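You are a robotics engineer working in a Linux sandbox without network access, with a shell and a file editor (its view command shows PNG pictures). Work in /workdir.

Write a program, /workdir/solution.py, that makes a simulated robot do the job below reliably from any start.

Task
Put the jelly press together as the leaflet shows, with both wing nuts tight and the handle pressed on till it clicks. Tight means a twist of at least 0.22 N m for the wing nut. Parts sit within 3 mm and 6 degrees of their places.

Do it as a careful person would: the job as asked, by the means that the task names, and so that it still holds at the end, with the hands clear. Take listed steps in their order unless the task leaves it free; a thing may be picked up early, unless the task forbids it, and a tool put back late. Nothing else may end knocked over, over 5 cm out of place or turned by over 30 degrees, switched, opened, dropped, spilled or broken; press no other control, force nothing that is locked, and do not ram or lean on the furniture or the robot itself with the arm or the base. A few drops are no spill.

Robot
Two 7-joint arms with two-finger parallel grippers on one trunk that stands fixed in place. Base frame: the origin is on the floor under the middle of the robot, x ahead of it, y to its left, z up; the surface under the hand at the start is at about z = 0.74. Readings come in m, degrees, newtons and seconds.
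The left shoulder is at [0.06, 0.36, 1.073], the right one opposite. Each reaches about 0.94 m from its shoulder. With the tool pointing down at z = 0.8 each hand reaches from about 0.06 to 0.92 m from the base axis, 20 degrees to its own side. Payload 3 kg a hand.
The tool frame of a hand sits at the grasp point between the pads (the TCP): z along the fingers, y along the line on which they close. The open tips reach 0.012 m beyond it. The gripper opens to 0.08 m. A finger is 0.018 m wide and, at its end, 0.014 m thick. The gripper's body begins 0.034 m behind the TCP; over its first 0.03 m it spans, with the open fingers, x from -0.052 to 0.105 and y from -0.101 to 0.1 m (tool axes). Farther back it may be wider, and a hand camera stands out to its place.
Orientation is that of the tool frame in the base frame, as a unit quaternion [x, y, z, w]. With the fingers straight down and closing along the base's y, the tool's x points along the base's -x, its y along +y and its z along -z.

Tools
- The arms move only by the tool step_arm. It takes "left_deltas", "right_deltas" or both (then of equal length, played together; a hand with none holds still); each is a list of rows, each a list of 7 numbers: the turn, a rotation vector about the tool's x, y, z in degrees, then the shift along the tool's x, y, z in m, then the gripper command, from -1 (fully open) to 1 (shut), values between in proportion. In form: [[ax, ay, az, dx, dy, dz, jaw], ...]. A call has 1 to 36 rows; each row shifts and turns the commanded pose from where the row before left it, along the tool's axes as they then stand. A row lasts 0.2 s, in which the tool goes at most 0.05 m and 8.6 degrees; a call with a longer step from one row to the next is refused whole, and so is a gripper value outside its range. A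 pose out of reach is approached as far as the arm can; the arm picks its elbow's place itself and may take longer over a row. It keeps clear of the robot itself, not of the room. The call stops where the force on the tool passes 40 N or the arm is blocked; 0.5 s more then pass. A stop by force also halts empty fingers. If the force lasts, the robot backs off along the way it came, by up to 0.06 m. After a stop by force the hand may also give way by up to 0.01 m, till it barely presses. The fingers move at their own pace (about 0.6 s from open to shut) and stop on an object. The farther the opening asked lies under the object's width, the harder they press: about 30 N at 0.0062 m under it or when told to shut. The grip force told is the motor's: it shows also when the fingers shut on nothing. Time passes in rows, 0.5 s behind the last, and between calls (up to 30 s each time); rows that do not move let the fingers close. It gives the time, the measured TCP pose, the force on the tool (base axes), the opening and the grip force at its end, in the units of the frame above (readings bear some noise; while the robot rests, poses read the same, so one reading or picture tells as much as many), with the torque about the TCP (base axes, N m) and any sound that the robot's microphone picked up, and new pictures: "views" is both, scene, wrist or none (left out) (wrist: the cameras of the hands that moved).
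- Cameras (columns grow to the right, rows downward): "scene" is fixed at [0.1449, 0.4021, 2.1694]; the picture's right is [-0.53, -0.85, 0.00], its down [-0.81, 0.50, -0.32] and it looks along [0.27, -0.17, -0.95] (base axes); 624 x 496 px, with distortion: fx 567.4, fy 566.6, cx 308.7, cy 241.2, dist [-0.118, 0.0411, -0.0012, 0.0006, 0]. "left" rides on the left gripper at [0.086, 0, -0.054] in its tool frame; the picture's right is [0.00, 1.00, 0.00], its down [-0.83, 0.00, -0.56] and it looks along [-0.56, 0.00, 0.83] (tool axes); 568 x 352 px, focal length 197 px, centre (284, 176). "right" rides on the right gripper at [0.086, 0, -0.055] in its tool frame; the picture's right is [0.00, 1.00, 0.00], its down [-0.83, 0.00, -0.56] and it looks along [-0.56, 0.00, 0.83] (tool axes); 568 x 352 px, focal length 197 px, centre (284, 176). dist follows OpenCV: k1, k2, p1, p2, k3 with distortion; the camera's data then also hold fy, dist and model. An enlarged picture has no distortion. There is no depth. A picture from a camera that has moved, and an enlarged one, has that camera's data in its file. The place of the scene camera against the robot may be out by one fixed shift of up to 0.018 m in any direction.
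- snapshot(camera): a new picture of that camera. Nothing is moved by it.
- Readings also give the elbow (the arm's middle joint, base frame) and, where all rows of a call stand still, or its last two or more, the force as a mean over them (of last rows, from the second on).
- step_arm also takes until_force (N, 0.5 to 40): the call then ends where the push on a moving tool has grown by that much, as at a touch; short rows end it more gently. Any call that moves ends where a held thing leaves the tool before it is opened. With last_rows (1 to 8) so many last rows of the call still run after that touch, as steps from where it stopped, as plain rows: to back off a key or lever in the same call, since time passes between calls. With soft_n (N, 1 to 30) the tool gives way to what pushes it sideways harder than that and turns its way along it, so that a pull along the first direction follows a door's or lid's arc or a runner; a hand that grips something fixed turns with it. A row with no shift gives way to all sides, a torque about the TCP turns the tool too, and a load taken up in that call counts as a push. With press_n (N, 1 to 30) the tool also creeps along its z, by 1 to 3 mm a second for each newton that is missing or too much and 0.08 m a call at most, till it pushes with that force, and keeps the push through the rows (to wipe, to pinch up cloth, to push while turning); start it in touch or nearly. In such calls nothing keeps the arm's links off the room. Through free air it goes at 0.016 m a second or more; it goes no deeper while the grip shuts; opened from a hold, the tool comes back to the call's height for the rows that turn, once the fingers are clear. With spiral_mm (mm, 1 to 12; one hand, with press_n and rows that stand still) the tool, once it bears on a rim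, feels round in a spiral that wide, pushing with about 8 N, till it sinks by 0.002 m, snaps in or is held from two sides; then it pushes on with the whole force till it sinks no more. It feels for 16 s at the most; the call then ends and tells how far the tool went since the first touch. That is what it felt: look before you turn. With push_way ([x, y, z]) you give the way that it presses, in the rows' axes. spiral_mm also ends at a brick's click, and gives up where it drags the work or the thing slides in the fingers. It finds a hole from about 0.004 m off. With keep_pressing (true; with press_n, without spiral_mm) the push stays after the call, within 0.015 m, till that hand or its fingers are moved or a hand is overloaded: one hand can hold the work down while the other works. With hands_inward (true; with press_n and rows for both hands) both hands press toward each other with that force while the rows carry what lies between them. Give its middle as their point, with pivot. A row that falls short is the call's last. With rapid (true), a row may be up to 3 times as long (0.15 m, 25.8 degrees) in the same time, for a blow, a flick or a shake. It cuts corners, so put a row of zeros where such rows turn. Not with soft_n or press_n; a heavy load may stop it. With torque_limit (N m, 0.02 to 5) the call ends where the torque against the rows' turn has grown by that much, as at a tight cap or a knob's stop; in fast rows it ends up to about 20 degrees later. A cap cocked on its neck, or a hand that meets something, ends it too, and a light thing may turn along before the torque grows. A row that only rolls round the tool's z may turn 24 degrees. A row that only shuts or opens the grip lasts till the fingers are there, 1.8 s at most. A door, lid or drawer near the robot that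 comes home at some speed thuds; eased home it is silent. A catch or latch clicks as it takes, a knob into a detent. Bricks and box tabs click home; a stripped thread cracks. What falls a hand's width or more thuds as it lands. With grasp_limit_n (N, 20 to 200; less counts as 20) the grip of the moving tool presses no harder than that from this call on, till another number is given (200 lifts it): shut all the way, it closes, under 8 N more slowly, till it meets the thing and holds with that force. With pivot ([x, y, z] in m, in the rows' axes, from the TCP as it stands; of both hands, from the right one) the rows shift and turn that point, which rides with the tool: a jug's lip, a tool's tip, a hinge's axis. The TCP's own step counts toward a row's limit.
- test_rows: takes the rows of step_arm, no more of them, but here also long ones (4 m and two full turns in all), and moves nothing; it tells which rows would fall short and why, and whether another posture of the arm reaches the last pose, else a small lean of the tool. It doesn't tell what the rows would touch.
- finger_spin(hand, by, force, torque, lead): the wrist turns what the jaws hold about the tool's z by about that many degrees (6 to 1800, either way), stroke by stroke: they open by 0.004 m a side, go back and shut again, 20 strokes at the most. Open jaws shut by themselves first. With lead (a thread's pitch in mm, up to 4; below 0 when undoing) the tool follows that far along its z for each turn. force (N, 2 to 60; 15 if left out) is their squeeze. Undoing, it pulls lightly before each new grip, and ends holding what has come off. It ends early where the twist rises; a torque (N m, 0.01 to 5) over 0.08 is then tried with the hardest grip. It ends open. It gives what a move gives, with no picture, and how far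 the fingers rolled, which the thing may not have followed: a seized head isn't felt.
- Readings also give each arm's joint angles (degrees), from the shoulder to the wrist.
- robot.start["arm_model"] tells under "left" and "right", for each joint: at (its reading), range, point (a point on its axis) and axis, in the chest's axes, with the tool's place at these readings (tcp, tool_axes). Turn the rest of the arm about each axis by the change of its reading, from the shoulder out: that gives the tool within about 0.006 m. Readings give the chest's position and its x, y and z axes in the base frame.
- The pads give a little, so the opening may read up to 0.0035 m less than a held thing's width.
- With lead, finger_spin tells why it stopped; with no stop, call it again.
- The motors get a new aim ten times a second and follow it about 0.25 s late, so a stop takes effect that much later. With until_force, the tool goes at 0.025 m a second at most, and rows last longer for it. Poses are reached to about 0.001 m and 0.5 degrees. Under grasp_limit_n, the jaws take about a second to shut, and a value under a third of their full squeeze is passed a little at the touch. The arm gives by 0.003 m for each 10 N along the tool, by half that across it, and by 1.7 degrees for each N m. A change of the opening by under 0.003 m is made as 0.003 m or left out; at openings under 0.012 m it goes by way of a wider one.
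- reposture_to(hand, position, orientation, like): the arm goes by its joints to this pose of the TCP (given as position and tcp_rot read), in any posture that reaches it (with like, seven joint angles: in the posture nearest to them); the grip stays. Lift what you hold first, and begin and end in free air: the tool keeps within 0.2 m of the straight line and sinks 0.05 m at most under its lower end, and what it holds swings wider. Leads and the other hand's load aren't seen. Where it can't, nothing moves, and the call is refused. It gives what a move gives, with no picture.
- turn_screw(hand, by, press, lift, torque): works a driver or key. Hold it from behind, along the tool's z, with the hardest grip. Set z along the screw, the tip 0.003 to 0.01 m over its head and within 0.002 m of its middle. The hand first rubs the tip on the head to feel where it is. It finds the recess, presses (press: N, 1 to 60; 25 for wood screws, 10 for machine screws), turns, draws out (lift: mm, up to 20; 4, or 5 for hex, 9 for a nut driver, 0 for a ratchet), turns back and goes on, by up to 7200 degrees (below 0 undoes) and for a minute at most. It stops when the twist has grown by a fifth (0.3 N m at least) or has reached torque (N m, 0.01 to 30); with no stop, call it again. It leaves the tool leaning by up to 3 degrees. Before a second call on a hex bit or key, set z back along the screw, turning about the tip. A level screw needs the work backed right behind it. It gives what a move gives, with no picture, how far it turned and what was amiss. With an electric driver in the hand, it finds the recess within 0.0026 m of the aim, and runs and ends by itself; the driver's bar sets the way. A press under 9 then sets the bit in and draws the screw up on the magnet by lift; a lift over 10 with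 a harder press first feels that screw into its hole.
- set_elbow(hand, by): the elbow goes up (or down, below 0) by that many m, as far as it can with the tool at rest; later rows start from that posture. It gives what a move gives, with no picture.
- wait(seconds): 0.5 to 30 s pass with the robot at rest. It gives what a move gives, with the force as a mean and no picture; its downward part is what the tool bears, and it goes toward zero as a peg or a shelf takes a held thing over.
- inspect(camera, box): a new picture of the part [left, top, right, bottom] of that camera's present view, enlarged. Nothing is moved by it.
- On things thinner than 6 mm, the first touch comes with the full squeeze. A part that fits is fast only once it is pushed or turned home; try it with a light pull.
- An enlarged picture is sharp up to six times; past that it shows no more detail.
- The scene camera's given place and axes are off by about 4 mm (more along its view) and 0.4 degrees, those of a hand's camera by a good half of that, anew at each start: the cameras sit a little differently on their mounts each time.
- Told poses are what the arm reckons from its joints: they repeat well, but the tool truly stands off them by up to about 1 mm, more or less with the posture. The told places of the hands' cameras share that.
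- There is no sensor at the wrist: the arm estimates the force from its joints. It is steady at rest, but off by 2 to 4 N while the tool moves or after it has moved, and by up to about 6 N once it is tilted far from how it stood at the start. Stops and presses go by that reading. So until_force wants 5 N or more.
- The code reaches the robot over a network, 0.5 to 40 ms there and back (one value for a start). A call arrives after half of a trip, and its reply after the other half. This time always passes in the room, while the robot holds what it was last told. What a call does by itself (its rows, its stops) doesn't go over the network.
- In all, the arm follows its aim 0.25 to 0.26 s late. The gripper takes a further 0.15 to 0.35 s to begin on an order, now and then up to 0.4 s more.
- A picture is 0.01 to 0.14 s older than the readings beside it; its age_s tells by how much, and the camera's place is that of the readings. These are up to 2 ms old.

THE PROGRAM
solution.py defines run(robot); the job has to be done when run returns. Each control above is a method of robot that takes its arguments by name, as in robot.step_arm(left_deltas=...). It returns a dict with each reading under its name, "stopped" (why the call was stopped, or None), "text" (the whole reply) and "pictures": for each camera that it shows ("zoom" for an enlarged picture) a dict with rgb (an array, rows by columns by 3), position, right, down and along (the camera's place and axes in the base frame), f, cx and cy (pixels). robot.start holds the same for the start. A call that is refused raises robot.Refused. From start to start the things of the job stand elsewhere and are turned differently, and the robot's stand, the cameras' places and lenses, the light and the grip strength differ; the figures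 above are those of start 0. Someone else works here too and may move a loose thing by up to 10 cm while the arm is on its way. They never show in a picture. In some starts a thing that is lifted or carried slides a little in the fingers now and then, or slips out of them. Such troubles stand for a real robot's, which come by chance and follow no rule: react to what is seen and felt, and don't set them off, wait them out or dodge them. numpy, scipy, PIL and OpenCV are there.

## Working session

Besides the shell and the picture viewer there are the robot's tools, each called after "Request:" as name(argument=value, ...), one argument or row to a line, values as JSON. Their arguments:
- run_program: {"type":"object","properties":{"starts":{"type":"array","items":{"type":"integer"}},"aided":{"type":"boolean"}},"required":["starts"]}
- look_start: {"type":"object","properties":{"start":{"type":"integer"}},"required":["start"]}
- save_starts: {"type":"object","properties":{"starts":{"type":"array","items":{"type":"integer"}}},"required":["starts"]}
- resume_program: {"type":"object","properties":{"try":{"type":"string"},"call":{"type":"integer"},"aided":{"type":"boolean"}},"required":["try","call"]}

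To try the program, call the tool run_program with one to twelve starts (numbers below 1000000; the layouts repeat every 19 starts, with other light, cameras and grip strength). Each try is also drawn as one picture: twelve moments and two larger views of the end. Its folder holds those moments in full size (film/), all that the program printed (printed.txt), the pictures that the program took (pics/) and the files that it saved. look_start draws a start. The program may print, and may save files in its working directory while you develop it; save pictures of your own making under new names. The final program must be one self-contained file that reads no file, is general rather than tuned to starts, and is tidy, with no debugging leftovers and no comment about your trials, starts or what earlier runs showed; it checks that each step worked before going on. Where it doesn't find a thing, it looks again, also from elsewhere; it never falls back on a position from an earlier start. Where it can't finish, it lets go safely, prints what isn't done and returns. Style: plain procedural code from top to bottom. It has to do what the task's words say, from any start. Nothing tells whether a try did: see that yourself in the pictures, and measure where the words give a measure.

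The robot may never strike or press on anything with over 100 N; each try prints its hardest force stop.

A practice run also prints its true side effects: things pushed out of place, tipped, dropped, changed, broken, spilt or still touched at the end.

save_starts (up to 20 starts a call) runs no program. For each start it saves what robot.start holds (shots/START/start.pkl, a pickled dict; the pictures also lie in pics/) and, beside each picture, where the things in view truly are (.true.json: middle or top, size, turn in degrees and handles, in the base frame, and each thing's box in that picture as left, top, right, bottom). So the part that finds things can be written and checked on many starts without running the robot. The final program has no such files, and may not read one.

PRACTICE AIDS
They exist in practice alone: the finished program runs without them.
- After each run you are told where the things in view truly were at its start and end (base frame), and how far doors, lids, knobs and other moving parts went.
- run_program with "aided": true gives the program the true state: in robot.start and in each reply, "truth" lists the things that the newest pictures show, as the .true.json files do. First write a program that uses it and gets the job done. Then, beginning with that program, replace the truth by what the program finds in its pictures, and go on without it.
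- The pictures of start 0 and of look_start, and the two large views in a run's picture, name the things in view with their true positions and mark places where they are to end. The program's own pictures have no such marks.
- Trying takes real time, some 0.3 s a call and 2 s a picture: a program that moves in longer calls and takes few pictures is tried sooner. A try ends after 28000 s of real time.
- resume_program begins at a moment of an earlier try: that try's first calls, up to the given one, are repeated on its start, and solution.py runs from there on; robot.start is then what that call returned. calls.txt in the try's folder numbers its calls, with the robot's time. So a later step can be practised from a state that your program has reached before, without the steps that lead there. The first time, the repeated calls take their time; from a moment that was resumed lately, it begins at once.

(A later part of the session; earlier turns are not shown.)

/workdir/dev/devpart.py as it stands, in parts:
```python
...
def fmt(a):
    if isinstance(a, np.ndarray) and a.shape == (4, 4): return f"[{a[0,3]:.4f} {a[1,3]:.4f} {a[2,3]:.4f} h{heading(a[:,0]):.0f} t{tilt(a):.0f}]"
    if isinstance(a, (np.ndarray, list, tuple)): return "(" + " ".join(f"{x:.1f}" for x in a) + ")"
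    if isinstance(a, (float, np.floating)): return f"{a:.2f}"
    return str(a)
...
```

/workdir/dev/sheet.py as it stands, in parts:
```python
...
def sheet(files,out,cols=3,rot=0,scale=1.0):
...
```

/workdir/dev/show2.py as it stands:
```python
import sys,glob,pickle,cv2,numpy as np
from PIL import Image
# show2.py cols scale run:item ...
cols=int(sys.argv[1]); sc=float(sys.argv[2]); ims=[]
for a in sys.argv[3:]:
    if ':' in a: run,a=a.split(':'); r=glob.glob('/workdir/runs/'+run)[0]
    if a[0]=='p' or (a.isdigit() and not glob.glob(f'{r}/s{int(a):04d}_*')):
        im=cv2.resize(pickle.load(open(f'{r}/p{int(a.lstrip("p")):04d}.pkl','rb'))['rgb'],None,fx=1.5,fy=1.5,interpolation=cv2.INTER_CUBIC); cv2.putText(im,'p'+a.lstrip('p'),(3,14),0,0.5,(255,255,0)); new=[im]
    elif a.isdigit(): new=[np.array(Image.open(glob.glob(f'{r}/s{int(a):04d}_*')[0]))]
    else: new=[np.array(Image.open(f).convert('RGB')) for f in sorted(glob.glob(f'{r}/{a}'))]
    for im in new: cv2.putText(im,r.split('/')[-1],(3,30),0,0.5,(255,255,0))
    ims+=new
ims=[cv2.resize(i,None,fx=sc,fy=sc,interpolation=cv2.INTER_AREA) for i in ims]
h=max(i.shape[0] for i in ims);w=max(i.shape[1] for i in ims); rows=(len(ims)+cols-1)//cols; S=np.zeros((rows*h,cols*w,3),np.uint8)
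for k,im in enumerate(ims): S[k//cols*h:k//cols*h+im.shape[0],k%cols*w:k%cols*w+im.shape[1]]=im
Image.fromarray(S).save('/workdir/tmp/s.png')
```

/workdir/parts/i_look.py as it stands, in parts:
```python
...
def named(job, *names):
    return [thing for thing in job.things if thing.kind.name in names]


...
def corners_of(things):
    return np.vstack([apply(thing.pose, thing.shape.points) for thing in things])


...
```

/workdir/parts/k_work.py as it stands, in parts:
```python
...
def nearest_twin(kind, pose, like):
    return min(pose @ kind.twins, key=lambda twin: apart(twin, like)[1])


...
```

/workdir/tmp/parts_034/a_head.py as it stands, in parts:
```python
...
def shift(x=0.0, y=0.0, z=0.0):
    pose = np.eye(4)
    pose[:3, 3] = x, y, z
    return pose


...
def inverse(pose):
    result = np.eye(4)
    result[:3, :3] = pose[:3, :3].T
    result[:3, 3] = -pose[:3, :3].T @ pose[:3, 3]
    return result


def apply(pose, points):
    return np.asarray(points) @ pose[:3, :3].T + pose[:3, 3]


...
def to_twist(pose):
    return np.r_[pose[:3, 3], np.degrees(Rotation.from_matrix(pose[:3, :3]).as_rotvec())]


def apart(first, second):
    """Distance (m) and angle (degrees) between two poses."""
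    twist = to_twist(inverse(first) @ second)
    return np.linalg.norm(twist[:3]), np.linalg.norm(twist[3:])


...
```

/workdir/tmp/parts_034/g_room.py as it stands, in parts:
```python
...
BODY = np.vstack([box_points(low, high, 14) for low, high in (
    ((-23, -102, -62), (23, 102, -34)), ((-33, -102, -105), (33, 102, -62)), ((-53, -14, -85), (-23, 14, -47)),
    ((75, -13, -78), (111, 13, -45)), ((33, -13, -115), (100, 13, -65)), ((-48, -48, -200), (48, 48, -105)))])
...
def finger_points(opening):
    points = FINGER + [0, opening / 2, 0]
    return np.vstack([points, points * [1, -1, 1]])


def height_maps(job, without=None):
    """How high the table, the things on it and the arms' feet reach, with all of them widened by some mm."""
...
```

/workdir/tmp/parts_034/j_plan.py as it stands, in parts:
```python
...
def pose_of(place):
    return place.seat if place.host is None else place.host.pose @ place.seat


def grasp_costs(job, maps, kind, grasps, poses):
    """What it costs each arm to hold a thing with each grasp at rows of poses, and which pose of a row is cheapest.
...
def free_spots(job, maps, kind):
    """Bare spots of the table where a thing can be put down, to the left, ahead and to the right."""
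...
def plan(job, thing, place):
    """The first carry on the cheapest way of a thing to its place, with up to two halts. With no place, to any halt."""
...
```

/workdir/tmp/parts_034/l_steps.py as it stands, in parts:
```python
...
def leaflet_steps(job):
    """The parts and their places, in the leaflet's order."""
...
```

Request:
run_program(
  starts=[98,99,101,105,106,109,110,113,95,104,111,112],
  aided=true,
)

```text
start 98: the program ran to its end; ended at 1298 s after 671 calls; force stops 0; side effects: none; picture: runs/035_start98/film.png
truly, at the start (base frame, m): press base middle [0.614, 0.0, 0.852], turned -92.0 degrees; juice cup middle [0.51, 0.267, 0.763], turned -128.0 degrees; juice pan middle [0.671, 0.234, 0.752], turned -90.0 degrees; oak stave middle [0.426, -0.218, 0.794], turned -1.0 degrees; oak stave middle [0.425, -0.28, 0.794], turned -1.0 degrees; oak stave middle [0.424, -0.342, 0.794], turned -1.0 degrees; oak stave middle [0.423, -0.404, 0.794], turned -1.0 degrees; oak stave middle [0.486, -0.219, 0.794], turned -1.0 degrees; oak stave middle [0.485, -0.281, 0.794], turned -1.0 degrees; oak stave middle [0.484, -0.343, 0.794], turned -1.0 degrees; oak stave middle [0.483, -0.405, 0.794], turned -1.0 degrees; basket hoop middle [0.64, -0.206, 0.748], turned -93.0 degrees; press ram middle [0.657, 0.432, 0.788], turned 97.0 degrees; cross beam middle [0.633, -0.488, 0.781], turned 9.0 degrees; wing nut middle [0.606, 0.504, 0.749], turned -1.0 degrees; wing nut middle [0.795, -0.061, 0.749], turned -95.0 degrees
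truly, at the end (base frame, m): press base middle [0.614, 0.0, 0.852], turned -92.0 degrees; juice cup middle [0.532, 0.003, 0.774], turned -162.0 degrees; juice pan middle [0.636, -0.001, 0.816], turned -93.0 degrees; oak stave middle [0.618, 0.033, 0.856], turned 133.0 degrees; oak stave middle [0.681, -0.037, 0.856], turned 133.0 degrees; oak stave middle [0.697, -0.004, 0.856], turned -3.0 degrees; oak stave middle [0.603, 0.0, 0.856], turned 177.0 degrees; oak stave middle [0.615, -0.033, 0.856], turned 42.0 degrees; oak stave middle [0.685, 0.029, 0.856], turned -138.0 degrees; oak stave middle [0.652, 0.045, 0.856], turned -93.0 degrees; oak stave middle [0.648, -0.049, 0.856], turned 87.0 degrees; basket hoop middle [0.649, -0.002, 0.892], turned -48.0 degrees; press ram middle [0.65, -0.002, 0.868], turned 35.0 degrees; cross beam middle [0.651, -0.002, 0.961], turned 88.0 degrees; wing nut middle [0.654, 0.094, 0.965], turned 76.0 degrees; wing nut middle [0.647, -0.096, 0.965], turned 58.0 degrees
The press is put together.

start 99: the program ran to its end; ended at 1288 s after 696 calls; force stops 0; side effects: none; picture: runs/035_start99/film.png
truly, at the start (base frame, m): press base middle [0.565, 0.08, 0.852], turned -88.0 degrees; juice cup middle [0.522, 0.301, 0.763], turned -55.0 degrees; juice pan middle [0.7, 0.348, 0.752], turned 156.0 degrees; oak stave middle [0.439, -0.137, 0.794], turned 6.0 degrees; oak stave middle [0.445, -0.198, 0.794], turned 6.0 degrees; oak stave middle [0.451, -0.26, 0.794], turned 6.0 degrees; oak stave middle [0.457, -0.322, 0.794], turned 6.0 degrees; oak stave middle [0.499, -0.131, 0.794], turned 6.0 degrees; oak stave middle [0.505, -0.193, 0.794], turned 6.0 degrees; oak stave middle [0.511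, -0.254, 0.794], turned 6.0 degrees; oak stave middle [0.516, -0.316, 0.794], turned 6.0 degrees; basket hoop middle [0.634, -0.131, 0.748], turned -95.0 degrees; press ram middle [0.508, 0.579, 0.788], turned -77.0 degrees; cross beam middle [0.858, -0.291, 0.757], turned 117.0 degrees; wing nut middle [0.507, 0.494, 0.749], turned -146.0 degrees; wing nut middle [0.628, -0.43, 0.749], turned 125.0 degrees
truly, at the end (base frame, m): press base middle [0.567, 0.079, 0.852], turned -87.0 degrees; juice cup middle [0.486, 0.075, 0.774], turned 173.0 degrees; juice pan middle [0.59, 0.081, 0.816], turned -88.0 degrees; oak stave middle [0.568, 0.113, 0.856], turned 137.0 degrees; oak stave middle [0.638, 0.049, 0.856], turned -42.0 degrees; oak stave middle [0.601, 0.128, 0.856], turned 93.0 degrees; oak stave middle [0.556, 0.079, 0.856], turned 2.0 degrees; oak stave middle [0.571, 0.047, 0.856], turned 48.0 degrees; oak stave middle [0.635, 0.116, 0.856], turned 47.0 degrees; oak stave middle [0.65, 0.083, 0.856], turned 2.0 degrees; oak stave middle [0.605, 0.034, 0.856], turned 92.0 degrees; basket hoop middle [0.603, 0.081, 0.892], turned -43.0 degrees; press ram middle [0.603, 0.083, 0.868], turned -154.0 degrees; cross beam middle [0.604, 0.081, 0.961], turned 93.0 degrees; wing nut middle [0.598, 0.176, 0.965], turned -167.0 degrees; wing nut middle [0.608, -0.014, 0.965], turned -5.0 degrees
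Looking again: the stave slipped out of the fingers.
The press is put together.

start 101: the program ran to its end; ended at 1434 s after 785 calls; force stops 0; side effects: none; picture: runs/035_start101/film.png
truly, at the start (base frame, m): press base middle [0.571, 0.089, 0.852], turned -95.0 degrees; juice cup middle [0.409, 0.3, 0.763], turned 64.0 degrees; juice pan middle [0.58, 0.343, 0.752], turned -107.0 degrees; oak stave middle [0.385, -0.12, 0.794], turned 1.0 degrees; oak stave middle [0.386, -0.182, 0.794], turned 1.0 degrees; oak stave middle [0.386, -0.244, 0.794], turned 1.0 degrees; oak stave middle [0.387, -0.306, 0.794], turned 1.0 degrees; oak stave middle [0.445, -0.119, 0.794], turned 1.0 degrees; oak stave middle [0.446, -0.181, 0.794], turned 1.0 degrees; oak stave middle [0.446, -0.243, 0.794], turned 1.0 degrees; oak stave middle [0.447, -0.305, 0.794], turned 1.0 degrees; basket hoop middle [0.562, -0.12, 0.748], turned -81.0 degrees; press ram middle [0.555, 0.526, 0.788], turned -163.0 degrees; cross beam middle [0.845, -0.169, 0.786], turned -3.0 degrees; wing nut middle [0.726, 0.413, 0.749], turned 10.0 degrees; wing nut middle [0.6, -0.274, 0.749], turned -51.0 degrees
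truly, at the end (base frame, m): press base middle [0.571, 0.089, 0.852], turned -95.0 degrees; juice cup middle [0.49, 0.096, 0.774], turned 28.0 degrees; juice pan middle [0.593, 0.087, 0.816], turned -94.0 degrees; oak stave middle [0.637, 0.05, 0.856], turned 131.0 degrees; oak stave middle [0.642, 0.117, 0.856], turned 41.0 degrees; oak stave middle [0.576, 0.122, 0.856], turned 131.0 degrees; oak stave middle [0.653, 0.083, 0.856], turned -5.0 degrees; oak stave middle [0.61, 0.133, 0.856], turned -95.0 degrees; oak stave middle [0.603, 0.039, 0.856], turned 86.0 degrees; oak stave middle [0.571, 0.055, 0.856], turned 41.0 degrees; oak stave middle [0.56, 0.089, 0.856], turned -4.0 degrees; basket hoop middle [0.606, 0.086, 0.892], turned -139.0 degrees; press ram middle [0.606, 0.087, 0.868], turned 135.0 degrees; cross beam middle [0.607, 0.086, 0.961], turned 85.0 degrees; wing nut middle [0.615, 0.18, 0.965], turned -151.0 degrees; wing nut middle [0.599, -0.009, 0.965], turned 79.0 degrees
Looking again: the nut doesn't come along.
The press is put together.

start 105: the program ran to its end; ended at 1191 s after 655 calls; force stops 0; side effects: none; picture: runs/035_start105/film.png
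truly, at the start (base frame, m): press base middle [0.541, 0.05, 0.852], turned -80.0 degrees; juice cup middle [0.377, 0.344, 0.763], turned 8.0 degrees; juice pan middle [0.55, 0.326, 0.752], turned -173.0 degrees; oak stave middle [0.37, -0.142, 0.794], turned -1.0 degrees; oak stave middle [0.369, -0.204, 0.794], turned -1.0 degrees; oak stave middle [0.368, -0.266, 0.794], turned -1.0 degrees; oak stave middle [0.368, -0.328, 0.794], turned -1.0 degrees; oak stave middle [0.43, -0.143, 0.794], turned -1.0 degrees; oak stave middle [0.429, -0.205, 0.794], turned -1.0 degrees; oak stave middle [0.428, -0.267, 0.794], turned -1.0 degrees; oak stave middle [0.428, -0.329, 0.794], turned -1.0 degrees; basket hoop middle [0.537, -0.189, 0.748], turned -114.0 degrees; press ram middle [0.627, 0.515, 0.788], turned 42.0 degrees; cross beam middle [0.53, -0.501, 0.757], turned -161.0 degrees; wing nut middle [0.378, 0.26, 0.749], turned -99.0 degrees; wing nut middle [0.527, -0.301, 0.749], turned -56.0 degrees
truly, at the end (base frame, m): press base middle [0.541, 0.05, 0.852], turned -80.0 degrees; juice cup middle [0.461, 0.036, 0.774], turned -149.0 degrees; juice pan middle [0.563, 0.055, 0.816], turned -80.0 degrees; oak stave middle [0.615, 0.031, 0.856], turned 145.0 degrees; oak stave middle [0.603, 0.096, 0.856], turned 55.0 degrees; oak stave middle [0.55, 0.019, 0.856], turned 56.0 degrees; oak stave middle [0.623, 0.066, 0.856], turned 10.0 degrees; oak stave middle [0.568, 0.104, 0.856], turned -79.0 degrees; oak stave middle [0.585, 0.011, 0.856], turned 100.0 degrees; oak stave middle [0.538, 0.084, 0.856], turned 145.0 degrees; oak stave middle [0.53, 0.049, 0.856], turned 10.0 degrees; basket hoop middle [0.577, 0.058, 0.892], turned -79.0 degrees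; press ram middle [0.578, 0.058, 0.868], turned -3.0 degrees; cross beam middle [0.577, 0.057, 0.961], turned -80.0 degrees; wing nut middle [0.56, 0.15, 0.965], turned -97.0 degrees; wing nut middle [0.594, -0.037, 0.965], turned 71.0 degrees
The press is put together.

start 106: the program ran to its end; ended at 1188 s after 647 calls; force stops 0; side effects: none; picture: runs/035_start106/film.png
truly, at the start (base frame, m): press base middle [0.572, 0.166, 0.852], turned -179.0 degrees; juice cup middle [0.595, 0.48, 0.763], turned 80.0 degrees; juice pan middle [0.771, 0.415, 0.752], turned 86.0 degrees; oak stave middle [0.515, -0.001, 0.794], turned 4.0 degrees; oak stave middle [0.519, -0.063, 0.794], turned 4.0 degrees; oak stave middle [0.523, -0.125, 0.794], turned 4.0 degrees; oak stave middle [0.527, -0.187, 0.794], turned 4.0 degrees; oak stave middle [0.575, 0.003, 0.794], turned 4.0 degrees; oak stave middle [0.579, -0.059, 0.794], turned 4.0 degrees; oak stave middle [0.583, -0.121, 0.794], turned 4.0 degrees; oak stave middle [0.587, -0.183, 0.794], turned 4.0 degrees; basket hoop middle [0.711, -0.092, 0.748], turned -169.0 degrees; press ram middle [0.502, 0.381, 0.788], turned 98.0 degrees; cross beam middle [0.623, -0.202, 0.757], turned 17.0 degrees; wing nut middle [0.459, 0.483, 0.749], turned -27.0 degrees; wing nut middle [0.65, -0.389, 0.749], turned -8.0 degrees
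truly, at the end (base frame, m): press base middle [0.572, 0.166, 0.852], turned -179.0 degrees; juice cup middle [0.57, 0.247, 0.774], turned 125.0 degrees; juice pan middle [0.573, 0.142, 0.816], turned -179.0 degrees; oak stave middle [0.574, 0.082, 0.856], turned -89.0 degrees; oak stave middle [0.54, 0.095, 0.856], turned 46.0 degrees; oak stave middle [0.526, 0.128, 0.856], turned 2.0 degrees; oak stave middle [0.62, 0.13, 0.856], turned -179.0 degrees; oak stave middle [0.572, 0.175, 0.857], turned -89.0 degrees; oak stave middle [0.605, 0.163, 0.856], turned 46.0 degrees; oak stave middle [0.539, 0.162, 0.856], turned -44.0 degrees; oak stave middle [0.607, 0.097, 0.856], turned -44.0 degrees; basket hoop middle [0.573, 0.129, 0.892], turned -179.0 degrees; press ram middle [0.574, 0.128, 0.868], turned 74.0 degrees; cross beam middle [0.572, 0.129, 0.961], turned 1.0 degrees; wing nut middle [0.477, 0.127, 0.965], turned -90.0 degrees; wing nut middle [0.667, 0.131, 0.965], turned -96.0 degrees
The press is put together.

start 109: the program ran to its end; ended at 554 s after 417 calls; force stops 0; side effects: none; picture: runs/035_start109/film.png
truly, at the start (base frame, m): press base middle [0.477, 0.081, 0.852], turned 176.0 degrees; juice cup middle [0.309, 0.283, 0.763], turned 79.0 degrees; juice pan middle [0.483, 0.52, 0.752], turned -40.0 degrees; oak stave middle [0.336, -0.092, 0.794], turned -7.0 degrees; oak stave middle [0.328, -0.153, 0.794], turned -7.0 degrees; oak stave middle [0.321, -0.215, 0.794], turned -7.0 degrees; oak stave middle [0.314, -0.276, 0.794], turned -7.0 degrees; oak stave middle [0.395, -0.099, 0.794], turned -7.0 degrees; oak stave middle [0.388, -0.16, 0.794], turned -7.0 degrees; oak stave middle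 [0.38, -0.222, 0.794], turned -7.0 degrees; oak stave middle [0.373, -0.283, 0.794], turned -7.0 degrees; basket hoop middle [0.525, -0.133, 0.748], turned 18.0 degrees; press ram middle [0.689, 0.52, 0.788], turned 99.0 degrees; cross beam middle [0.565, -0.393, 0.757], turned 42.0 degrees; wing nut middle [0.593, 0.324, 0.749], turned -89.0 degrees; wing nut middle [0.683, -0.177, 0.749], turned -133.0 degrees
truly, at the end (base frame, m): press base middle [0.477, 0.081, 0.852], turned 176.0 degrees; juice cup middle [0.484, 0.163, 0.774], turned 138.0 degrees; juice pan middle [0.475, 0.058, 0.816], turned 176.0 degrees; oak stave middle [0.51, 0.076, 0.856], turned 41.0 degrees; oak stave middle [0.439, 0.014, 0.856], turned 41.0 degrees; oak stave middle [0.428, 0.048, 0.856], turned -4.0 degrees; oak stave middle [0.478, 0.091, 0.857], turned 86.0 degrees; oak stave middle [0.444, 0.081, 0.857], turned -49.0 degrees; oak stave middle [0.505, 0.009, 0.856], turned 131.0 degrees; oak stave middle [0.521, 0.042, 0.856], turned 176.0 degrees; oak stave middle [0.471, -0.001, 0.857], turned 86.0 degrees; basket hoop middle [0.475, 0.045, 0.892], turned 131.0 degrees; press ram middle [0.474, 0.045, 0.868], turned 47.0 degrees; cross beam middle [0.565, -0.393, 0.757], turned 42.0 degrees; wing nut middle [0.593, 0.324, 0.749], turned -89.0 degrees; wing nut middle [0.683, -0.177, 0.749], turned -133.0 degrees
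Not done: beam, nut, nut, handle

start 110: the program ran to its end; ended at 371 s after 203 calls; force stops 0; side effects: none; picture: runs/035_start110/film.png
truly, at the start (base frame, m): press base middle [0.557, -0.006, 0.852], turned 5.0 degrees; juice cup middle [0.524, 0.394, 0.763], turned -166.0 degrees; juice pan middle [0.677, 0.255, 0.752], turned 175.0 degrees; oak stave middle [0.425, -0.22, 0.794], turned 13.0 degrees; oak stave middle [0.439, -0.28, 0.794], turned 13.0 degrees; oak stave middle [0.453, -0.341, 0.794], turned 13.0 degrees; oak stave middle [0.467, -0.401, 0.794], turned 13.0 degrees; oak stave middle [0.484, -0.206, 0.794], turned 13.0 degrees; oak stave middle [0.498, -0.267, 0.794], turned 13.0 degrees; oak stave middle [0.511, -0.327, 0.794], turned 13.0 degrees; oak stave middle [0.525, -0.388, 0.794], turned 13.0 degrees; basket hoop middle [0.623, -0.215, 0.748], turned -90.0 degrees; press ram middle [0.65, 0.463, 0.788], turned 60.0 degrees; cross beam middle [0.567, -0.493, 0.781], turned -180.0 degrees; wing nut middle [0.547, 0.233, 0.749], turned -123.0 degrees; wing nut middle [0.694, -0.356, 0.749], turned -173.0 degrees
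truly, at the end (base frame, m): press base middle [0.557, -0.006, 0.852], turned 5.0 degrees; juice cup middle [0.565, -0.088, 0.774], turned 136.0 degrees; juice pan middle [0.677, 0.255, 0.752], turned 175.0 degrees; oak stave middle [0.425, -0.22, 0.794], turned 13.0 degrees; oak stave middle [0.439, -0.28, 0.794], turned 13.0 degrees; oak stave middle [0.453, -0.341, 0.794], turned 13.0 degrees; oak stave middle [0.467, -0.401, 0.794], turned 13.0 degrees; oak stave middle [0.484, -0.206, 0.794], turned 13.0 degrees; oak stave middle [0.498, -0.267, 0.794], turned 13.0 degrees; oak stave middle [0.511, -0.327, 0.794], turned 13.0 degrees; oak stave middle [0.525, -0.388, 0.794], turned 13.0 degrees; basket hoop middle [0.623, -0.215, 0.748], turned -90.0 degrees; press ram middle [0.65, 0.463, 0.788], turned 60.0 degrees; cross beam middle [0.567, -0.493, 0.781], turned -180.0 degrees; wing nut middle [0.547, 0.233, 0.749], turned -123.0 degrees; wing nut middle [0.694, -0.356, 0.749], turned -173.0 degrees
Looking again: no hand can bring the pan to its place.
Looking again: no hand can bring the pan to its place.
Looking again: no hand can bring the pan to its place.
Looking again: no hand can bring the pan to its place.
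Looking again: no hand can bring the pan to its place.
Looking again: no hand can bring the pan to its place.
Looking again: no hand can bring the pan to its place.
Looking again: no hand can bring the pan to its place.
Looking again: no hand can bring the pan to its place.
Looking again: no hand can bring the pan to its place.
Looking again: no hand can bring the pan to its place.
Looking again: no hand can bring the pan to its place.
Not done: pan, stave, stave, stave, stave, stave, stave, stave, stave, hoop, ram, beam, nut, nut, handle

start 113: the program ran to its end; ended at 1214 s after 661 calls; force stops 0; side effects: none; picture: runs/035_start113/film.png
truly, at the start (base frame, m): press base middle [0.63, 0.001, 0.852], turned 177.0 degrees; juice cup middle [0.8, 0.164, 0.763], turned -4.0 degrees; juice pan middle [0.543, 0.274, 0.752], turned 109.0 degrees; oak stave middle [0.511, -0.186, 0.794], turned -1.0 degrees; oak stave middle [0.511, -0.248, 0.794], turned -1.0 degrees; oak stave middle [0.51, -0.31, 0.794], turned -1.0 degrees; oak stave middle [0.51, -0.372, 0.794], turned -1.0 degrees; oak stave middle [0.571, -0.187, 0.794], turned -1.0 degrees; oak stave middle [0.571, -0.249, 0.794], turned -1.0 degrees; oak stave middle [0.57, -0.311, 0.794], turned -1.0 degrees; oak stave middle [0.57, -0.373, 0.794], turned -1.0 degrees; basket hoop middle [0.731, -0.241, 0.748], turned -112.0 degrees; press ram middle [0.648, 0.48, 0.788], turned 95.0 degrees; cross beam middle [0.664, -0.529, 0.781], turned 160.0 degrees; wing nut middle [0.762, 0.263, 0.749], turned -133.0 degrees; wing nut middle [0.701, -0.39, 0.749], turned 5.0 degrees
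truly, at the end (base frame, m): press base middle [0.63, 0.001, 0.852], turned 177.0 degrees; juice cup middle [0.634, 0.083, 0.774], turned -55.0 degrees; juice pan middle [0.628, -0.021, 0.816], turned 176.0 degrees; oak stave middle [0.631, 0.013, 0.856], turned 86.0 degrees; oak stave middle [0.674, -0.037, 0.856], turned 176.0 degrees; oak stave middle [0.624, -0.081, 0.856], turned -94.0 degrees; oak stave middle [0.597, 0.002, 0.856], turned 131.0 degrees; oak stave middle [0.592, -0.065, 0.856], turned -139.0 degrees; oak stave middle [0.58, -0.031, 0.856], turned -4.0 degrees; oak stave middle [0.659, -0.07, 0.856], turned -49.0 degrees; oak stave middle [0.663, -0.003, 0.856], turned 41.0 degrees; basket hoop middle [0.628, -0.034, 0.892], turned -94.0 degrees; press ram middle [0.626, -0.034, 0.868], turned 44.0 degrees; cross beam middle [0.628, -0.034, 0.961], turned 177.0 degrees; wing nut middle [0.723, -0.04, 0.965], turned 71.0 degrees; wing nut middle [0.533, -0.03, 0.965], turned 51.0 degrees
Looking again: the hoop slipped out of the fingers.
The press is put together.

start 95: the program ran to its end; ended at 1391 s after 747 calls; force stops 0; side effects: none; picture: runs/035_start95/film.png
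truly, at the start (base frame, m): press base middle [0.729, 0.16, 0.852], turned -89.0 degrees; juice cup middle [0.495, 0.428, 0.763], turned 120.0 degrees; juice pan middle [0.759, 0.42, 0.752], turned -174.0 degrees; oak stave middle [0.475, -0.057, 0.794], turned 2.0 degrees; oak stave middle [0.478, -0.119, 0.794], turned 2.0 degrees; oak stave middle [0.48, -0.181, 0.794], turned 2.0 degrees; oak stave middle [0.482, -0.243, 0.794], turned 2.0 degrees; oak stave middle [0.535, -0.055, 0.794], turned 2.0 degrees; oak stave middle [0.538, -0.117, 0.794], turned 2.0 degrees; oak stave middle [0.54, -0.179, 0.794], turned 2.0 degrees; oak stave middle [0.542, -0.241, 0.794], turned 2.0 degrees; basket hoop middle [0.72, -0.066, 0.748], turned -105.0 degrees; press ram middle [0.511, 0.549, 0.788], turned 83.0 degrees; cross beam middle [0.7, -0.316, 0.793], turned -41.0 degrees; wing nut middle [0.859, 0.561, 0.749], turned -10.0 degrees; wing nut middle [0.667, -0.177, 0.749], turned 37.0 degrees
truly, at the end (base frame, m): press base middle [0.73, 0.159, 0.852], turned -89.0 degrees; juice cup middle [0.648, 0.157, 0.774], turned 64.0 degrees; juice pan middle [0.752, 0.16, 0.816], turned -88.0 degrees; oak stave middle [0.731, 0.193, 0.856], turned 136.0 degrees; oak stave middle [0.8, 0.128, 0.856], turned 137.0 degrees; oak stave middle [0.767, 0.113, 0.856], turned 92.0 degrees; oak stave middle [0.764, 0.207, 0.856], turned 92.0 degrees; oak stave middle [0.733, 0.126, 0.856], turned 47.0 degrees; oak stave middle [0.798, 0.194, 0.856], turned 46.0 degrees; oak stave middle [0.812, 0.161, 0.856], turned 0.0 degrees; oak stave middle [0.718, 0.159, 0.856], turned 1.0 degrees; basket hoop middle [0.765, 0.16, 0.892], turned -134.0 degrees; press ram middle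 [0.765, 0.161, 0.868], turned 6.0 degrees; cross beam middle [0.766, 0.159, 0.961], turned 91.0 degrees; wing nut middle [0.768, 0.065, 0.965], turned -165.0 degrees; wing nut middle [0.764, 0.255, 0.965], turned -70.0 degrees
Looking again: the nut slipped out of the fingers.
The press is put together.

start 104: the program ran to its end; ended at 470 s after 243 calls; force stops 0; side effects: none; picture: runs/035_start104/film.png
truly, at the start (base frame, m): press base middle [0.593, 0.109, 0.852], turned -90.0 degrees; juice cup middle [0.544, 0.458, 0.763], turned -93.0 degrees; juice pan middle [0.641, 0.322, 0.752], turned -89.0 degrees; oak stave middle [0.471, -0.135, 0.794], turned -10.0 degrees; oak stave middle [0.461, -0.196, 0.794], turned -10.0 degrees; oak stave middle [0.45, -0.257, 0.794], turned -10.0 degrees; oak stave middle [0.44, -0.318, 0.794], turned -10.0 degrees; oak stave middle [0.53, -0.145, 0.794], turned -10.0 degrees; oak stave middle [0.52, -0.206, 0.794], turned -10.0 degrees; oak stave middle [0.509, -0.267, 0.794], turned -10.0 degrees; oak stave middle [0.499, -0.328, 0.794], turned -10.0 degrees; basket hoop middle [0.65, -0.122, 0.748], turned 165.0 degrees; press ram middle [0.48, 0.347, 0.788], turned 121.0 degrees; cross beam middle [0.738, -0.43, 0.786], turned -130.0 degrees; wing nut middle [0.627, 0.459, 0.749], turned 164.0 degrees; wing nut middle [0.67, -0.238, 0.749], turned -114.0 degrees
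truly, at the end (base frame, m): press base middle [0.593, 0.109, 0.852], turned -90.0 degrees; juice cup middle [0.512, 0.109, 0.774], turned -141.0 degrees; juice pan middle [0.641, 0.322, 0.752], turned -89.0 degrees; oak stave middle [0.471, -0.135, 0.794], turned -10.0 degrees; oak stave middle [0.461, -0.196, 0.794], turned -10.0 degrees; oak stave middle [0.45, -0.257, 0.794], turned -10.0 degrees; oak stave middle [0.44, -0.318, 0.794], turned -10.0 degrees; oak stave middle [0.53, -0.145, 0.794], turned -10.0 degrees; oak stave middle [0.52, -0.206, 0.794], turned -10.0 degrees; oak stave middle [0.509, -0.267, 0.794], turned -10.0 degrees; oak stave middle [0.499, -0.328, 0.794], turned -10.0 degrees; basket hoop middle [0.65, -0.122, 0.748], turned 165.0 degrees; press ram middle [0.48, 0.347, 0.788], turned 121.0 degrees; cross beam middle [0.738, -0.43, 0.786], turned -130.0 degrees; wing nut middle [0.627, 0.459, 0.749], turned 164.0 degrees; wing nut middle [0.67, -0.238, 0.749], turned -114.0 degrees
Looking again: no hand can bring the pan to its place.
Looking again: no hand can bring the pan to its place.
Looking again: no hand can bring the pan to its place.
Looking again: no hand can bring the pan to its place.
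Looking again: no hand can bring the pan to its place.
Looking again: no hand can bring the pan to its place.
Looking again: no hand can bring the pan to its place.
Looking again: no hand can bring the pan to its place.
Looking again: no hand can bring the pan to its place.
Looking again: no hand can bring the pan to its place.
Looking again: no hand can bring the pan to its place.
Looking again: no hand can bring the pan to its place.
Not done: pan, stave, stave, stave, stave, stave, stave, stave, stave, hoop, ram, beam, nut, nut, handle

start 111: the program ran to its end; ended at 1182 s after 652 calls; force stops 0; side effects: none; picture: runs/035_start111/film.png
truly, at the start (base frame, m): press base middle [0.508, 0.035, 0.852], turned -69.0 degrees; juice cup middle [0.513, 0.35, 0.763], turned 99.0 degrees; juice pan middle [0.659, 0.289, 0.752], turned -90.0 degrees; oak stave middle [0.398, -0.185, 0.794], turned -5.0 degrees; oak stave middle [0.393, -0.247, 0.794], turned -5.0 degrees; oak stave middle [0.387, -0.309, 0.794], turned -5.0 degrees; oak stave middle [0.382, -0.371, 0.794], turned -5.0 degrees; oak stave middle [0.458, -0.191, 0.794], turned -5.0 degrees; oak stave middle [0.453, -0.253, 0.794], turned -5.0 degrees; oak stave middle [0.447, -0.314, 0.794], turned -5.0 degrees; oak stave middle [0.441, -0.376, 0.794], turned -5.0 degrees; basket hoop middle [0.596, -0.253, 0.748], turned -87.0 degrees; press ram middle [0.407, 0.265, 0.788], turned 175.0 degrees; cross beam middle [0.631, -0.464, 0.793], turned -27.0 degrees; wing nut middle [0.82, 0.452, 0.749], turned -99.0 degrees; wing nut middle [0.708, -0.097, 0.749], turned -19.0 degrees
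truly, at the end (base frame, m): press base middle [0.509, 0.034, 0.852], turned -68.0 degrees; juice cup middle [0.434, 0.004, 0.774], turned -27.0 degrees; juice pan middle [0.529, 0.043, 0.816], turned -68.0 degrees; oak stave middle [0.56, 0.091, 0.856], turned 67.0 degrees; oak stave middle [0.524, 0.091, 0.856], turned -68.0 degrees; oak stave middle [0.499, 0.066, 0.856], turned -23.0 degrees; oak stave middle [0.585, 0.066, 0.856], turned 22.0 degrees; oak stave middle [0.584, 0.03, 0.857], turned -23.0 degrees; oak stave middle [0.559, 0.004, 0.856], turned 112.0 degrees; oak stave middle [0.523, 0.005, 0.856], turned -113.0 degrees; oak stave middle [0.498, 0.031, 0.856], turned 22.0 degrees; basket hoop middle [0.542, 0.047, 0.892], turned -23.0 degrees; press ram middle [0.541, 0.049, 0.868], turned 165.0 degrees; cross beam middle [0.542, 0.047, 0.961], turned -68.0 degrees; wing nut middle [0.508, 0.136, 0.965], turned -96.0 degrees; wing nut middle [0.578, -0.041, 0.965], turned 77.0 degrees
The press is put together.

start 112: the program ran to its end; ended at 1307 s after 717 calls; force stops 0; side effects: none; picture: runs/035_start112/film.png
truly, at the start (base frame, m): press base middle [0.513, 0.002, 0.852], turned -89.0 degrees; juice pan middle [0.566, 0.226, 0.752], turned -99.0 degrees; oak stave middle [0.31, -0.179, 0.794], turned 1.0 degrees; oak stave middle [0.311, -0.241, 0.794], turned 1.0 degrees; oak stave middle [0.313, -0.303, 0.794], turned 1.0 degrees; oak stave middle [0.314, -0.365, 0.794], turned 1.0 degrees; oak stave middle [0.37, -0.178, 0.794], turned 1.0 degrees; oak stave middle [0.371, -0.24, 0.794], turned 1.0 degrees; oak stave middle [0.373, -0.302, 0.794], turned 1.0 degrees; oak stave middle [0.374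, -0.363, 0.794], turned 1.0 degrees; basket hoop middle [0.526, -0.246, 0.748], turned -59.0 degrees; press ram middle [0.57, 0.449, 0.788], turned -52.0 degrees; cross beam middle [0.732, -0.538, 0.757], turned -163.0 degrees; wing nut middle [0.396, 0.168, 0.749], turned 101.0 degrees; wing nut middle [0.703, -0.069, 0.749], turned 108.0 degrees; press handle middle [0.693, -0.288, 0.754], turned 49.0 degrees
truly, at the end (base frame, m): press base middle [0.513, 0.002, 0.852], turned -89.0 degrees; juice cup middle [0.432, 0.001, 0.774], turned 78.0 degrees; juice pan middle [0.535, 0.002, 0.816], turned -90.0 degrees; oak stave middle [0.515, 0.035, 0.856], turned 135.0 degrees; oak stave middle [0.596, 0.002, 0.856], turned 1.0 degrees; oak stave middle [0.549, 0.049, 0.856], turned -90.0 degrees; oak stave middle [0.502, 0.002, 0.856], turned 1.0 degrees; oak stave middle [0.516, -0.031, 0.856], turned 45.0 degrees; oak stave middle [0.582, 0.036, 0.856], turned 46.0 degrees; oak stave middle [0.582, -0.031, 0.856], turned -44.0 degrees; oak stave middle [0.549, -0.045, 0.856], turned 90.0 degrees; basket hoop middle [0.549, 0.002, 0.892], turned 0.0 degrees; press ram middle [0.549, 0.001, 0.868], turned -90.0 degrees; cross beam middle [0.55, 0.003, 0.961], turned 91.0 degrees; wing nut middle [0.549, 0.097, 0.965], turned 89.0 degrees; wing nut middle [0.551, -0.093, 0.965], turned 14.0 degrees
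The press is put together.
```

```bash
cd /workdir/dev && sed -n '/PLAN beam/,$p' ../runs/035_start109/log.txt | head -24 | cut -c1-140; python - <<'E'
from lib import *
ims=[]
for r in ('035_start104','035_start110'):
    job=at_call(r,60); pan,=named(job,'pan'); why(job,pan); place=leaflet_steps(job)[1][1]; print('target'); why(job,pan,shift(z=place.drop)@pose_of(place)); ims.append(topview(job,r))
sheet(ims,2)
E
```

```text
 291 PLAN beam 6.52 right 28.00 2.27 True [0.5717 -0.4015 0.7589 h135 t138]
 298 look_at beam 1.57 0.92 (1.5 -1.3 -2.4 0.6 -0.0 1.8)
 298 PLAN beam 6.53 right 28.00 2.27 True [0.5713 -0.3987 0.7616 h137 t137]
 303 look_at beam 1.52 0.90 (0.2 -0.0 -0.1 1.1 -0.1 0.0)
 303 PLAN beam 6.56 right 28.00 2.27 True [0.5714 -0.3984 0.7611 h137 t136]
 308 look_at beam 1.51 0.89 (-0.4 0.0 -0.2 -0.6 0.0 0.1)
 308 PLAN beam 6.55 right 28.00 2.27 True [0.5710 -0.3985 0.7615 h137 t137]
 313 look_at beam 1.54 0.93 (0.1 0.4 0.1 -0.2 -0.0 -0.1)
 313 PLAN beam 6.54 right 28.00 2.27 True [0.5710 -0.3986 0.7614 h137 t137]
 318 look_at beam 1.51 0.88 (0.1 -0.4 0.4 -0.0 0.1 0.1)
 318 PLAN beam 6.54 right 28.00 2.27 True [0.5715 -0.3987 0.7617 h137 t137]
 323 look_at beam 1.51 0.90 (0.1 -0.3 -0.2 0.5 -0.1 -0.1)
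 323 PLAN beam 6.55 right 28.00 2.27 True [0.5715 -0.3985 0.7612 h137 t136]
 328 look_at beam 1.50 0.88 (-0.1 0.1 -0.1 -0.6 0.0 0.1)
 328 PLAN beam 6.54 right 28.00 2.27 True [0.5713 -0.3985 0.7617 h137 t137]
 333 look_at beam 1.50 0.89 (-0.3 0.0 0.2 -0.0 -0.0 -0.0)
 333 PLAN beam 6.54 right 28.00 2.27 True [0.5712 -0.3988 0.7616 h137 t137]
 338 look_at beam 1.50 0.89 (0.3 -0.1 -0.1 0.0 -0.0 -0.1)
 338 PLAN beam 6.54 right 28.00 2.27 True [0.5715 -0.3986 0.7615 h137 t137]
 343 look_at beam 1.55 0.92 (-0.2 0.1 -0.1 0.4 0.0 0.0)
 343 PLAN beam 6.55 right 28.00 2.27 True [0.5713 -0.3986 0.7613 h137 t136]
 348 look_at beam 1.53 0.91 (0.1 0.1 0.1 -0.1 -0.0 -0.1)
 348 PLAN beam 6.55 right 28.00 2.27 True [0.5714 -0.3986 0.7612 h137 t137]
 353 look_at beam 1.55 0.93 (-0.1 -0.1 -0.1 -0.1 -0.0 0.1)
pan [0.6556 0.3229 0.7403 h-179 t0]
   w26 lean 30 cam-89 z-0.5 f4 b3 l001 r000
   w26 lean 30 cam91 z-0.5 f4 b3 l111 r000
   w26 lean 15 cam-89 z-0.3 f4 b33 l111 r000
   w26 lean 15 cam91 z-0.3 f4 b33 l111 r000
   w26 lean 0 cam-89 z-0.0 f4 b50 l111 r000
   w26 lean 0 cam91 z0.0 f4 b50 l111 r000
   w26 lean 15 cam-89 z0.3 f4 b34 l111 r000
   w26 lean 15 cam91 z0.3 f4 b45 l111 r000
   w26 lean 30 cam-89 z0.5 f4 b19 l111 r001
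   w26 lean 30 cam91 z0.5 f4 b33 l111 r000
target
pan [0.6305 0.1098 0.8127 h-90 t0]
   w26 lean 30 cam-0 z-0.5 f6 b-32 l111 r111
   w26 lean 30 cam180 z-0.5 f6 b54 l011 r111
   w26 lean 15 cam-0 z-0.3 f2 b42 l111 r111
   w26 lean 15 cam180 z-0.3 f4 b52 l111 r111
   w26 lean 0 cam-0 z0.0 f2 b48 l111 r111
   w26 lean 0 cam180 z-0.0 f2 b48 l111 r111
   w26 lean 15 cam-0 z0.3 f4 b52 l111 r111
   w26 lean 15 cam180 z0.3 f2 b49 l111 r111
   w26 lean 30 cam-0 z0.5 f6 b54 l111 r111
   w26 lean 30 cam180 z0.5 f6 b-32 l111 r111
pan [0.6757 0.2429 0.7404 h175 t0]
   w26 lean 30 cam-95 z-0.5 f4 b3 l001 r000
   w26 lean 30 cam85 z-0.5 f4 b-10 l111 r000
   w26 lean 15 cam-95 z-0.3 f4 b33 l111 r000
   w26 lean 15 cam85 z-0.3 f4 b21 l111 r000
   w26 lean 0 cam-95 z0.0 f4 b50 l111 r000
   w26 lean 0 cam85 z-0.0 f4 b49 l111 r000
   w26 lean 15 cam-95 z0.3 f4 b45 l111 r000
   w26 lean 15 cam85 z0.3 f4 b45 l111 r000
   w26 lean 30 cam-95 z0.5 f4 b33 l111 r000
   w26 lean 30 cam85 z0.5 f4 b33 l111 r001
target
pan [0.5549 0.0295 0.8133 h5 t0]
   w26 lean 30 cam95 z-0.5 f6 b-32 l110 r000
   w26 lean 30 cam-85 z-0.5 f7 b54 l001 r111
   w26 lean 15 cam95 z-0.3 f2 b42 l110 r000
   w26 lean 15 cam-85 z-0.3 f4 b52 l001 r111
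   w26 lean 0 cam95 z-0.0 f2 b48 l111 r101
   w26 lean 0 cam-85 z0.0 f2 b48 l001 r111
   w26 lean 15 cam95 z0.3 f4 b52 l111 r111
   w26 lean 15 cam-85 z0.3 f2 b49 l100 r111
   w26 lean 30 cam95 z0.5 f7 b54 l111 r111
   w26 lean 30 cam-85 z0.5 f6 b-32 l110 r110
```

View /workdir/tmp/s.png

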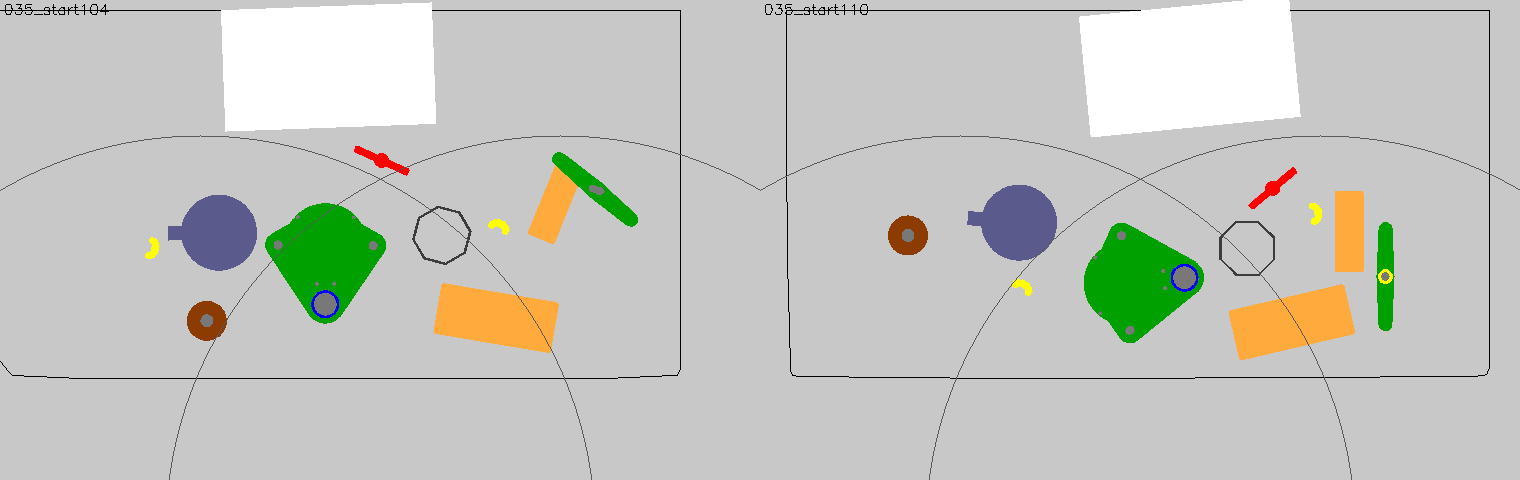

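```bash
cd /workdir/dev && head -40 ../runs/035_start104/log.txt | cut -c1-120 | grep -E "pan|SETBACK" ; grep -E "pan" ../runs/035_start110/log.txt | head -5; python - <<'E'
from lib import *
np.set_printoptions(precision=1,suppress=True,linewidth=200)
for r in ('035_start104','035_start110'):
    job=at_call(r,60); pan,=named(job,'pan'); place=leaflet_steps(job)[1][1]; kind=pan.kind; maps=height_maps(job,pan)
    ends = np.array([pan.pose @ kind.twins, (shift(z=place.drop) @ pose_of(place)) @ kind.twins])
    print(grasp_costs(job,maps,kind,kind.grasps,ends)[0]); print([g.final for g in kind.grasps]); print(free_spots(job,maps,kind)); print(plan(job,pan,place).cost)
E
```

```text
  19 search pan 1.49 0.97 [0.6540 0.3226 0.7387 h-89 t0]
  46 PLAN pan 8.86 left 26.40 0.00 False [0.5705 0.3206 0.7566 h1 t180]
  51 look_at pan 1.23 0.92 (-0.7 3.0 2.7 0.1 -0.2 134.6)
  51 PLAN pan 19.94 left 3.13 5.98 False [0.7047 0.2750 0.7709 h-134 t150]
  57 look_at pan 1.33 0.95 (-0.4 0.6 0.4 -0.1 -0.2 135.2)
  57 PLAN pan 0.82 left 26.40 0.00 True [0.6545 0.4057 0.7564 h91 t180]
  62 look_at pan 1.52 0.95 (-0.2 -0.2 0.2 0.2 0.0 134.8)
  62 PLAN pan 23.32 left 3.24 5.68 False [0.6065 0.2728 0.7714 h136 t150]
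  68 look_at pan 1.40 0.86 (-0.1 -0.1 -0.1 -0.1 0.0 -45.0)
  68 PLAN pan 8.88 left 26.40 0.00 False [0.5729 0.3221 0.7562 h1 t180]
  17 search pan 1.57 0.94 [0.6757 0.2429 0.7404 h175 t0]
  45 SETBACK no hand can bring the pan to its place
  60 SETBACK no hand can bring the pan to its place
  74 SETBACK no hand can bring the pan to its place
  88 SETBACK no hand can bring the pan to its place
[[[inf inf 4.3 2.6 0.5 0.5 2.5 2.5 4.9 5. ]
  [inf inf inf inf inf inf inf inf inf inf]]

 [[inf inf 4.2 4.5 0.6 0.3 4.7 3.9 7.2 inf]
  [inf 6.1 4.4 2.8 0.8 0.6 2.9 4.2 6.1 inf]]]
[False, True, False, True, False, True, False, True, False, True]
[(np.float64(0.8360000000000001), np.float64(0.516)), (np.float64(0.8360000000000001), np.float64(0.516)), (np.float64(0.544), np.float64(-0.474))]
0.8216443847535049
[[[inf inf 4.2 4.1 0.4 0.4 2.5 2.5 5.  5. ]
  [inf inf inf inf inf inf inf inf inf inf]]

 [[inf inf inf inf 0.5 inf 2.6 inf 5.1 inf]
  [inf 5.3 inf 2.7 inf 0.5 3.3 4.  5.2 inf]]]
[False, True, False, True, False, True, False, True, False, True]
[(np.float64(0.762), np.float64(0.266)), (np.float64(0.76), np.float64(0.264)), (np.float64(0.902), np.float64(-0.51))]
inf
```

```bash
cd /workdir && sed -n '/^  97 PLAN pan/,/PLAN stave/p' runs/029_start15/log.txt | head -14 | cut -c1-120; grep -E "pan|SETBACK" runs/035_start104/log.txt | sed -n 11,22p | cut -c1-120; python dev/show2.py 3 0.6 035_start104:51 57 62 68 034_start9:50 62
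```

```text
  97 PLAN pan 8.47 left 26.40 3.00 True [0.8031 0.3335 0.7560 h-123 t180]
 102 look_at pan 1.51 0.89 (-0.0 0.7 -0.2 0.1 -0.0 -0.3)
 105   between 0.88 (-0.1 -0.4 0.3 0.3 -0.1 0.1)
 107 gripped pan 26.40 26.30 (1.7 0.7 -0.2 0.0 0.3 0.0)
 111   load 0.90 (0.7 -1.4 0.6 -0.3 0.1 0.1)
 114   load 0.90 (-0.0 0.0 0.2 0.1 -0.1 0.0)
 115   above (0.9 -0.1 0.2 -0.1 0.2 0.2)
 116   down (0.4 0.1 -9.2 -0.1 0.2 0.2) (-1.2 1.2 -3.7)
 119   place 0.96 (0.5 0.5 -0.0 0.0 -0.0 -0.2)
 119   seated 0.92 (0.3 -0.7 -0.6 0.6 -0.5 -0.4)
 119 PLAN stave 3.72 right 29.00 0.64 True [0.5239 -0.3856 0.8394 h-167 t165]
  74 look_at pan 1.23 0.92 (0.4 0.6 -0.3 0.0 -0.2 134.9)
  74 PLAN pan 19.94 left 3.13 5.98 False [0.7047 0.2750 0.7711 h-134 t150]
  80 look_at pan 1.34 0.95 (-0.3 0.2 -0.1 0.0 -0.2 135.1)
  80 PLAN pan 0.84 left 26.40 0.00 True [0.6548 0.4054 0.7564 h91 t180]
  85 look_at pan 1.52 0.95 (-0.0 -0.3 -0.2 0.1 -0.1 134.9)
  85 SETBACK no hand can bring the pan to its place
 100 SETBACK no hand can bring the pan to its place
 114 SETBACK no hand can bring the pan to its place
 128 SETBACK no hand can bring the pan to its place
 142 SETBACK no hand can bring the pan to its place
 156 SETBACK no hand can bring the pan to its place
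 170 SETBACK no hand can bring the pan to its place
```

View /workdir/tmp/s.png

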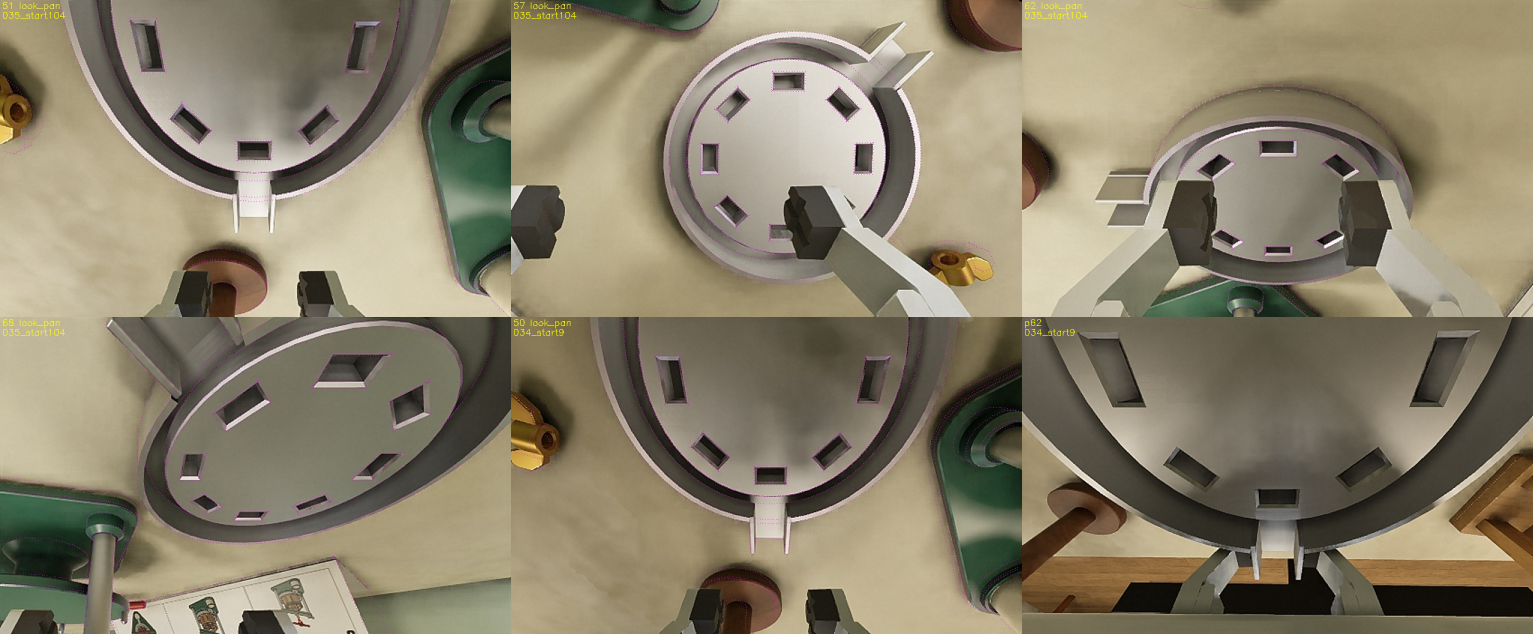

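```bash
cd /workdir/dev && python - <<'E'
from lib import *
job=at_call('035_start109',313); t,=named(job,'beam'); print(fmt(t.pose),to_twist(t.pose).round(3),corners_of([t])[:,2].min())
c=plan(job,t,leaflet_steps(job)[12][1]); print(fmt(c.start), apply(c.start,finger_points(c.grasp.opening))[:,2].min(), c.grasp.nudge)
pose=nearest_twin(t.kind,t.pose,c.start@inverse(c.grasp.pose)); goal=pose@c.grasp.pose; print(fmt(goal),apart(goal,c.start),apply(goal,finger_points(c.grasp.opening))[:,2].min(),apply(goal,BODY)[:,2].min())
E
cd ..; python dev/show2.py 2 0.8 035_start109:298 308
```

```text
[0.5500 -0.3754 0.7530 h42 t88] [ 0.55  -0.375  0.753 85.198 29.154 36.944] 0.7326745131243997
[0.5710 -0.3986 0.7614 h137 t137] 0.7435592225017351 [-0.  -0.  -0.5]
[0.5710 -0.3986 0.7541 h137 t137] (np.float64(0.007325486875600184), np.float64(0.0)) 0.7362337356261348 0.7512692368893992
```

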